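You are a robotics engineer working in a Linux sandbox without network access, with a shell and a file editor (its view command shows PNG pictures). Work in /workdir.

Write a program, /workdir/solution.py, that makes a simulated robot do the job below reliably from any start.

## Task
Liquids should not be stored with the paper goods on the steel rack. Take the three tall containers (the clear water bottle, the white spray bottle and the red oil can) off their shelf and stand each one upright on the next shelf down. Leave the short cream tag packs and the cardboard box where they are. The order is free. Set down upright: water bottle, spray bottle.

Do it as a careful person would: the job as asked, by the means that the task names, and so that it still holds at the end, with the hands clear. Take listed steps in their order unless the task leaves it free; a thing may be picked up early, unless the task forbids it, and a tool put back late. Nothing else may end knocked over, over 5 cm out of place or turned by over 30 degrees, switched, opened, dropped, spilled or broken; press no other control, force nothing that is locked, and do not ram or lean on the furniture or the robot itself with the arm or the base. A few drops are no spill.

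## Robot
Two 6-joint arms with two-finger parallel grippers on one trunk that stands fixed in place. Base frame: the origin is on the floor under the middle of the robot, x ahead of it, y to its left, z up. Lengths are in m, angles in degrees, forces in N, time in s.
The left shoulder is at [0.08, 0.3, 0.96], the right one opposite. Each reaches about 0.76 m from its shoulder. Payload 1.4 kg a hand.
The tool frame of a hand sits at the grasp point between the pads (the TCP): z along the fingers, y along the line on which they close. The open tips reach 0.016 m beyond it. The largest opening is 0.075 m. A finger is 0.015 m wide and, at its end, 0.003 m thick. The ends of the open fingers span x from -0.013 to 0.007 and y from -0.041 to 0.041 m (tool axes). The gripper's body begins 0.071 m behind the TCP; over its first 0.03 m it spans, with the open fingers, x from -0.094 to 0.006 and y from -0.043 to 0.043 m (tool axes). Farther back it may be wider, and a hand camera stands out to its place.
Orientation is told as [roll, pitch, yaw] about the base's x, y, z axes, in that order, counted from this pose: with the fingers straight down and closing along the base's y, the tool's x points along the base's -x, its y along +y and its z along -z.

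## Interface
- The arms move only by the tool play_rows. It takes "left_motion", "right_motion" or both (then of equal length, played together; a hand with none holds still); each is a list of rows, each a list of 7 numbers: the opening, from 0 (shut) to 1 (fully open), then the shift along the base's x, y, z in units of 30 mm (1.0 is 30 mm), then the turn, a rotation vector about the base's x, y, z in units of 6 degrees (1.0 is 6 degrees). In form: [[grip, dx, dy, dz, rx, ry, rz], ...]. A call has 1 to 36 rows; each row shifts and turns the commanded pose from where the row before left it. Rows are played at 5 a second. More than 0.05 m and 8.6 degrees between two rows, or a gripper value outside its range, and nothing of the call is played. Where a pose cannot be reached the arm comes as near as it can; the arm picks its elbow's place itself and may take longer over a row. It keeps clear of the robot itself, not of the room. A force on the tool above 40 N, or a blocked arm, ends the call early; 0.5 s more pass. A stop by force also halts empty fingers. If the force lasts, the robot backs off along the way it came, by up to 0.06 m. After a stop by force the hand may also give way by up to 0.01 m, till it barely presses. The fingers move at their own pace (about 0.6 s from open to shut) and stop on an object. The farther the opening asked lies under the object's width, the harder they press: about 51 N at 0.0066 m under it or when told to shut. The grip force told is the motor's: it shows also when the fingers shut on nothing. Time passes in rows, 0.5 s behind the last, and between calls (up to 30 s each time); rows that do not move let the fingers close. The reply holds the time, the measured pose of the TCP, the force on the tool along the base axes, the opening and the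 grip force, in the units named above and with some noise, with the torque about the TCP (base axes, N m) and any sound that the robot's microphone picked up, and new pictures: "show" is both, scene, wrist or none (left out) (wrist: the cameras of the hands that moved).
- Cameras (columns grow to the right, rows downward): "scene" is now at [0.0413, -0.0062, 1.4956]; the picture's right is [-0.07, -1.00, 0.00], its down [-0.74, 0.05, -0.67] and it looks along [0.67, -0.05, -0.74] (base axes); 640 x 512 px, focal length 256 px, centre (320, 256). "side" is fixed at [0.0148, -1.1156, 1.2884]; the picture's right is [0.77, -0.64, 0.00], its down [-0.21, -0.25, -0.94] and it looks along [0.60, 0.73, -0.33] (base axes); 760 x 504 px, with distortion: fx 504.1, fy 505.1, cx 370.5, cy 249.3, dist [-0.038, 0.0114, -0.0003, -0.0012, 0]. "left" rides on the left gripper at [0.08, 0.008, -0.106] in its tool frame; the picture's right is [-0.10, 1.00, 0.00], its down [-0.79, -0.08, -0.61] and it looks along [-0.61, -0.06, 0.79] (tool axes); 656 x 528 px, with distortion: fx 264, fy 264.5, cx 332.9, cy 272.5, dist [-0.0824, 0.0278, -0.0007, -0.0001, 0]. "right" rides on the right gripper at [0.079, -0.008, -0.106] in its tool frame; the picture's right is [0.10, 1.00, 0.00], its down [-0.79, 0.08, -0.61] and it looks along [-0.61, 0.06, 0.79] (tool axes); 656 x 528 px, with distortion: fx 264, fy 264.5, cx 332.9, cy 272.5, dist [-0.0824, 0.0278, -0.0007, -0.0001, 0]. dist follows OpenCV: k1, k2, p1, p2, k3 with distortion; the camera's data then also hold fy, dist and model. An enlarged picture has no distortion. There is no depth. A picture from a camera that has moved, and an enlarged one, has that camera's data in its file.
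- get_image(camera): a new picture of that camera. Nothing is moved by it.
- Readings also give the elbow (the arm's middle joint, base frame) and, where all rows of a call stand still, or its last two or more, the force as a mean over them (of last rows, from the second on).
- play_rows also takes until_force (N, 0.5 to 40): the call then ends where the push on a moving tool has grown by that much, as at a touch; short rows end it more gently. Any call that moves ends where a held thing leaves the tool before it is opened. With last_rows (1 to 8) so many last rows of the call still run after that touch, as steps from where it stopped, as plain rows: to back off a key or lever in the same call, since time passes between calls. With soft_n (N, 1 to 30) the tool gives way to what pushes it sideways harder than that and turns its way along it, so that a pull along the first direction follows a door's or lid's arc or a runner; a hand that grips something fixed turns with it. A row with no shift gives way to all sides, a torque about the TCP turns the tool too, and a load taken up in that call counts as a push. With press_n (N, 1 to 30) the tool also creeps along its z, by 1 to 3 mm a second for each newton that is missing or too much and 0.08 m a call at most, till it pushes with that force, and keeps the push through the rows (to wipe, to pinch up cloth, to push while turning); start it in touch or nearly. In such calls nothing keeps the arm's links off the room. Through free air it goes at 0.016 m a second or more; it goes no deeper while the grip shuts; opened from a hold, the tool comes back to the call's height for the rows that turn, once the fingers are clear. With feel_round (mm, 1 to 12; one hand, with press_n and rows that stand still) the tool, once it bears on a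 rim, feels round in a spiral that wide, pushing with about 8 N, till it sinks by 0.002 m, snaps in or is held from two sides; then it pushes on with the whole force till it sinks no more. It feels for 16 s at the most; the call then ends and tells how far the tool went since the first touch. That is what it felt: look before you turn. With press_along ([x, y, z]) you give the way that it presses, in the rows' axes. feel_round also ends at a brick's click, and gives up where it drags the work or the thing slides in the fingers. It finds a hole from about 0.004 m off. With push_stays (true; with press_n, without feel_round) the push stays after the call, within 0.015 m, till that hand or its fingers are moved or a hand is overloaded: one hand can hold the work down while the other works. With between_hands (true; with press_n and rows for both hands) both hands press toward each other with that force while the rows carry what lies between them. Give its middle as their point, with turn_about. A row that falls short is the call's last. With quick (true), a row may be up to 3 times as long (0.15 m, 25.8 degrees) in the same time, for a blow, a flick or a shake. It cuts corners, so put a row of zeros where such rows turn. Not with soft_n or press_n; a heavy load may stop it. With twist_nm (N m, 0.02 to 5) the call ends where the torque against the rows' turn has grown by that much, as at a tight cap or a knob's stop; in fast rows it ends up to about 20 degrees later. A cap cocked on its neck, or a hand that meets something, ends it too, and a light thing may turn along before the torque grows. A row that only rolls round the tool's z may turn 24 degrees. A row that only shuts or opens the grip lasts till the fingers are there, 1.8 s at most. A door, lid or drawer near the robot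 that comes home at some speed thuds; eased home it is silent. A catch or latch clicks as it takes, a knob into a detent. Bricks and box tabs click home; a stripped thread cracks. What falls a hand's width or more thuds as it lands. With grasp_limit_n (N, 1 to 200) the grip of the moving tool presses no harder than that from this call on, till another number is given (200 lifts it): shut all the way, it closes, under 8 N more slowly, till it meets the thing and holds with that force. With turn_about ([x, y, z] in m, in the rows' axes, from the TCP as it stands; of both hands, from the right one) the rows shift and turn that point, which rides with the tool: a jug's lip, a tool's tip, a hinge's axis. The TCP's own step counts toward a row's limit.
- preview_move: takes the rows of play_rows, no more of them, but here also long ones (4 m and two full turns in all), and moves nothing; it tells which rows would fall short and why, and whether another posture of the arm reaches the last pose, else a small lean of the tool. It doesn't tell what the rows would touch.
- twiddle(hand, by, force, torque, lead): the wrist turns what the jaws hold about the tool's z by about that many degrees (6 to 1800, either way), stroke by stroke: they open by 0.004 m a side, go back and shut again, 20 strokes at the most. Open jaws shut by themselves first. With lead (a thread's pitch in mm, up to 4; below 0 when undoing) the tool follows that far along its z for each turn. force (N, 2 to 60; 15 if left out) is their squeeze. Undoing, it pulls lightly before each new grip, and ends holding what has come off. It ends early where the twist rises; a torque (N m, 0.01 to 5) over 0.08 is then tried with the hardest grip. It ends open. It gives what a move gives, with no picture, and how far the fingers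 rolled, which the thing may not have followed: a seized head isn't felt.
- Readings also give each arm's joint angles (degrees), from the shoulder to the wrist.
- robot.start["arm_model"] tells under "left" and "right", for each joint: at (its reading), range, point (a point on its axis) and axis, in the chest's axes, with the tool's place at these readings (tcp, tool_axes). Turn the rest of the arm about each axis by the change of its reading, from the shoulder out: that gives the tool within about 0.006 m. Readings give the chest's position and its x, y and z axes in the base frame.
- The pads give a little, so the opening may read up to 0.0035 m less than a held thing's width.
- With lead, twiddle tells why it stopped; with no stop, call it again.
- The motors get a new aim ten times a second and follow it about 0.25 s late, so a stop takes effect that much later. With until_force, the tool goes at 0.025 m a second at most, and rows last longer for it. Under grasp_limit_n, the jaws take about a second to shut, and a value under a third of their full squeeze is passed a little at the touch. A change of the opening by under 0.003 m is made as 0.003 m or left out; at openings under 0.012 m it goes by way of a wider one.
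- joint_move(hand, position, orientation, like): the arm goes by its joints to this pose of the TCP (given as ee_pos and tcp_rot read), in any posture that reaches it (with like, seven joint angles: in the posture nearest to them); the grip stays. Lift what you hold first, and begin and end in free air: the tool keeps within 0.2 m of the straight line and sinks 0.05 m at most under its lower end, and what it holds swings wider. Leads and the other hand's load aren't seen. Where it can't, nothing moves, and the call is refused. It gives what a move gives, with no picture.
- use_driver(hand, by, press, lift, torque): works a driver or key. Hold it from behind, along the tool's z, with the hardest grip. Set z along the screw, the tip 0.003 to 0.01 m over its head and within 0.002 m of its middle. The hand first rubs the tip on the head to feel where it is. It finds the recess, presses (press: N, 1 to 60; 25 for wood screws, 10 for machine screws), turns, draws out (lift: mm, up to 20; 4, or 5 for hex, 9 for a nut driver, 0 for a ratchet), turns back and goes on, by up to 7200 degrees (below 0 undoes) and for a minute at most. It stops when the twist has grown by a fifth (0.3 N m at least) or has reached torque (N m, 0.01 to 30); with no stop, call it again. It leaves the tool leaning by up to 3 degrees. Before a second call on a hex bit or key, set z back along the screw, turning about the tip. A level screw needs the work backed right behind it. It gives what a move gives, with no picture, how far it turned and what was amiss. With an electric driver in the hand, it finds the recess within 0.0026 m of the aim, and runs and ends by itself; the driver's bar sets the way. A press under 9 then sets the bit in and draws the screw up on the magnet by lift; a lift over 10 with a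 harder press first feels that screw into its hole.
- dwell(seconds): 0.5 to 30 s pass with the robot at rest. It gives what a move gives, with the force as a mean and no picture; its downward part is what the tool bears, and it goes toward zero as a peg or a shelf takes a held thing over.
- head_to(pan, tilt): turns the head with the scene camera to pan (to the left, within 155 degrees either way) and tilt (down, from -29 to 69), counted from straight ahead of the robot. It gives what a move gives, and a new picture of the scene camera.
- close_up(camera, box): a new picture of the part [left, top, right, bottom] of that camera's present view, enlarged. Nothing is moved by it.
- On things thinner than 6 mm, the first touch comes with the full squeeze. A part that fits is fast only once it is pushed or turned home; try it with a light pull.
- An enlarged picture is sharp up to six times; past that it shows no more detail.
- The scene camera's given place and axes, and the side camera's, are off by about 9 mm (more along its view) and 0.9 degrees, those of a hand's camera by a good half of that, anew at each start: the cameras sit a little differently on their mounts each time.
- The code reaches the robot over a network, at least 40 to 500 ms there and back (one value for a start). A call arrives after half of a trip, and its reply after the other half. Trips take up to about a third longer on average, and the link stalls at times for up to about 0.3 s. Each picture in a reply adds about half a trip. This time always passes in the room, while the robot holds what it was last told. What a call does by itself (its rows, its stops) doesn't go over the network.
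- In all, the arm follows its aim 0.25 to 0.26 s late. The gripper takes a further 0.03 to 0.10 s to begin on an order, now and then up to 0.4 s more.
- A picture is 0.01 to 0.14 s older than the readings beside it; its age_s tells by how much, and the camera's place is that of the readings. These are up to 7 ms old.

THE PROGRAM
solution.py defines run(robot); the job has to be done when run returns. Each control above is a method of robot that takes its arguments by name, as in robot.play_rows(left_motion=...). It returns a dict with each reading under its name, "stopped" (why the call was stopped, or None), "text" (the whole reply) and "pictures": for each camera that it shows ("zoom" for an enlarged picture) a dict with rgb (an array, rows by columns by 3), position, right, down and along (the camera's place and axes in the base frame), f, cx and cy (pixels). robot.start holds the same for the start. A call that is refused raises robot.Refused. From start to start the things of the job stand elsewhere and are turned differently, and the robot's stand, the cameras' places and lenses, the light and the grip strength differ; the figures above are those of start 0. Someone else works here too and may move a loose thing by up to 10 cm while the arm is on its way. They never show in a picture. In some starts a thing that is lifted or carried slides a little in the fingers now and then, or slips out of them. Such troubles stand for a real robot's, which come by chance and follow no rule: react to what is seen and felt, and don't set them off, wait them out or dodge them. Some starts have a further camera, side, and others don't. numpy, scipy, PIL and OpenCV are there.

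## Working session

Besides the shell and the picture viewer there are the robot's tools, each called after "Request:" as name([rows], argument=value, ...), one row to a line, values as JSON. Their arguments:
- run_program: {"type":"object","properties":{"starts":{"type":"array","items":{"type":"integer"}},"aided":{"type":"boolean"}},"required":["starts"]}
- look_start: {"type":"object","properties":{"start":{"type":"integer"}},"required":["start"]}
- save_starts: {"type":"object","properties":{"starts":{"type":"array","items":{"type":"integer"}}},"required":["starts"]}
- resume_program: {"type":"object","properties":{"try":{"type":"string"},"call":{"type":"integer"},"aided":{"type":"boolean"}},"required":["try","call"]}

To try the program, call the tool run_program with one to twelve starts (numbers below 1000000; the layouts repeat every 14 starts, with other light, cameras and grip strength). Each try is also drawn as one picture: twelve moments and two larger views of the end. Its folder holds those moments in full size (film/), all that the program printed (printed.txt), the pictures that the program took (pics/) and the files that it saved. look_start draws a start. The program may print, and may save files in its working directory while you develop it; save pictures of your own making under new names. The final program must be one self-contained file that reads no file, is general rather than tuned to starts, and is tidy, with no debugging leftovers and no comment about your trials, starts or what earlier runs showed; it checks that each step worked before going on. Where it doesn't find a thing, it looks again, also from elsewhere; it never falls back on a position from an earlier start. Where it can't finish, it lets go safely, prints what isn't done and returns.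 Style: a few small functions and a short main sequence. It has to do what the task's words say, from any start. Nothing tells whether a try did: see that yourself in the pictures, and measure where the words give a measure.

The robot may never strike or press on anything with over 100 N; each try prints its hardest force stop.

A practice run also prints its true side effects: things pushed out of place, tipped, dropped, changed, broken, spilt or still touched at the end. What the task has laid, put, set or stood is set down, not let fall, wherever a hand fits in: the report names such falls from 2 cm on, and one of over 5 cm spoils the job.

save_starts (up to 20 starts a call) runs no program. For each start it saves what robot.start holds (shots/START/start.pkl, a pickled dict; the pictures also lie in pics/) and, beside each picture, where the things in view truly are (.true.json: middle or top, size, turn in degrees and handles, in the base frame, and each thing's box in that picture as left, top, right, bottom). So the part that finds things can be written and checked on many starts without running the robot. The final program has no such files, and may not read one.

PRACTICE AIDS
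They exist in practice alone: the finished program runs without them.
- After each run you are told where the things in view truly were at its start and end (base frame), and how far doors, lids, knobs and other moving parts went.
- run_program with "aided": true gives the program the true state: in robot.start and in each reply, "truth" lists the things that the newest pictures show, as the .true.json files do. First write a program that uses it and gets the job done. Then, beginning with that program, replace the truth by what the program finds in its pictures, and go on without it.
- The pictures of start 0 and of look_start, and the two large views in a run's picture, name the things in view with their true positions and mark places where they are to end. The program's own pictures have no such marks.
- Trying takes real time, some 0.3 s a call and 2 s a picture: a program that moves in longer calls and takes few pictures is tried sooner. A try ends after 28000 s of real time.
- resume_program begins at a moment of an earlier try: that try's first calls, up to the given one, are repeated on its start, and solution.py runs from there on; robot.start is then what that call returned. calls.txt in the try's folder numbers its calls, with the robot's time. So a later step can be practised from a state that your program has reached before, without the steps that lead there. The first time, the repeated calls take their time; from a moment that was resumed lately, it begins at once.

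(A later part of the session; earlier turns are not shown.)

View /workdir/m1021b.png

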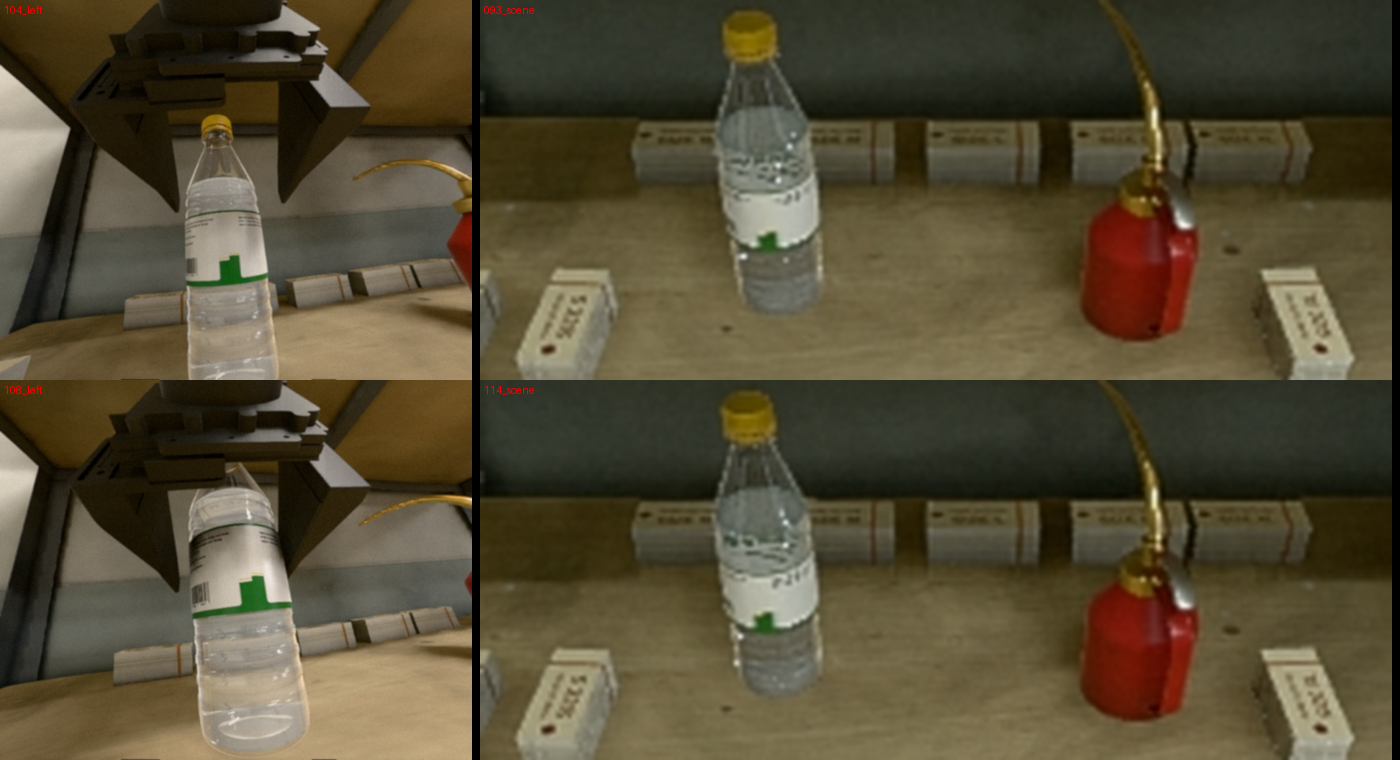

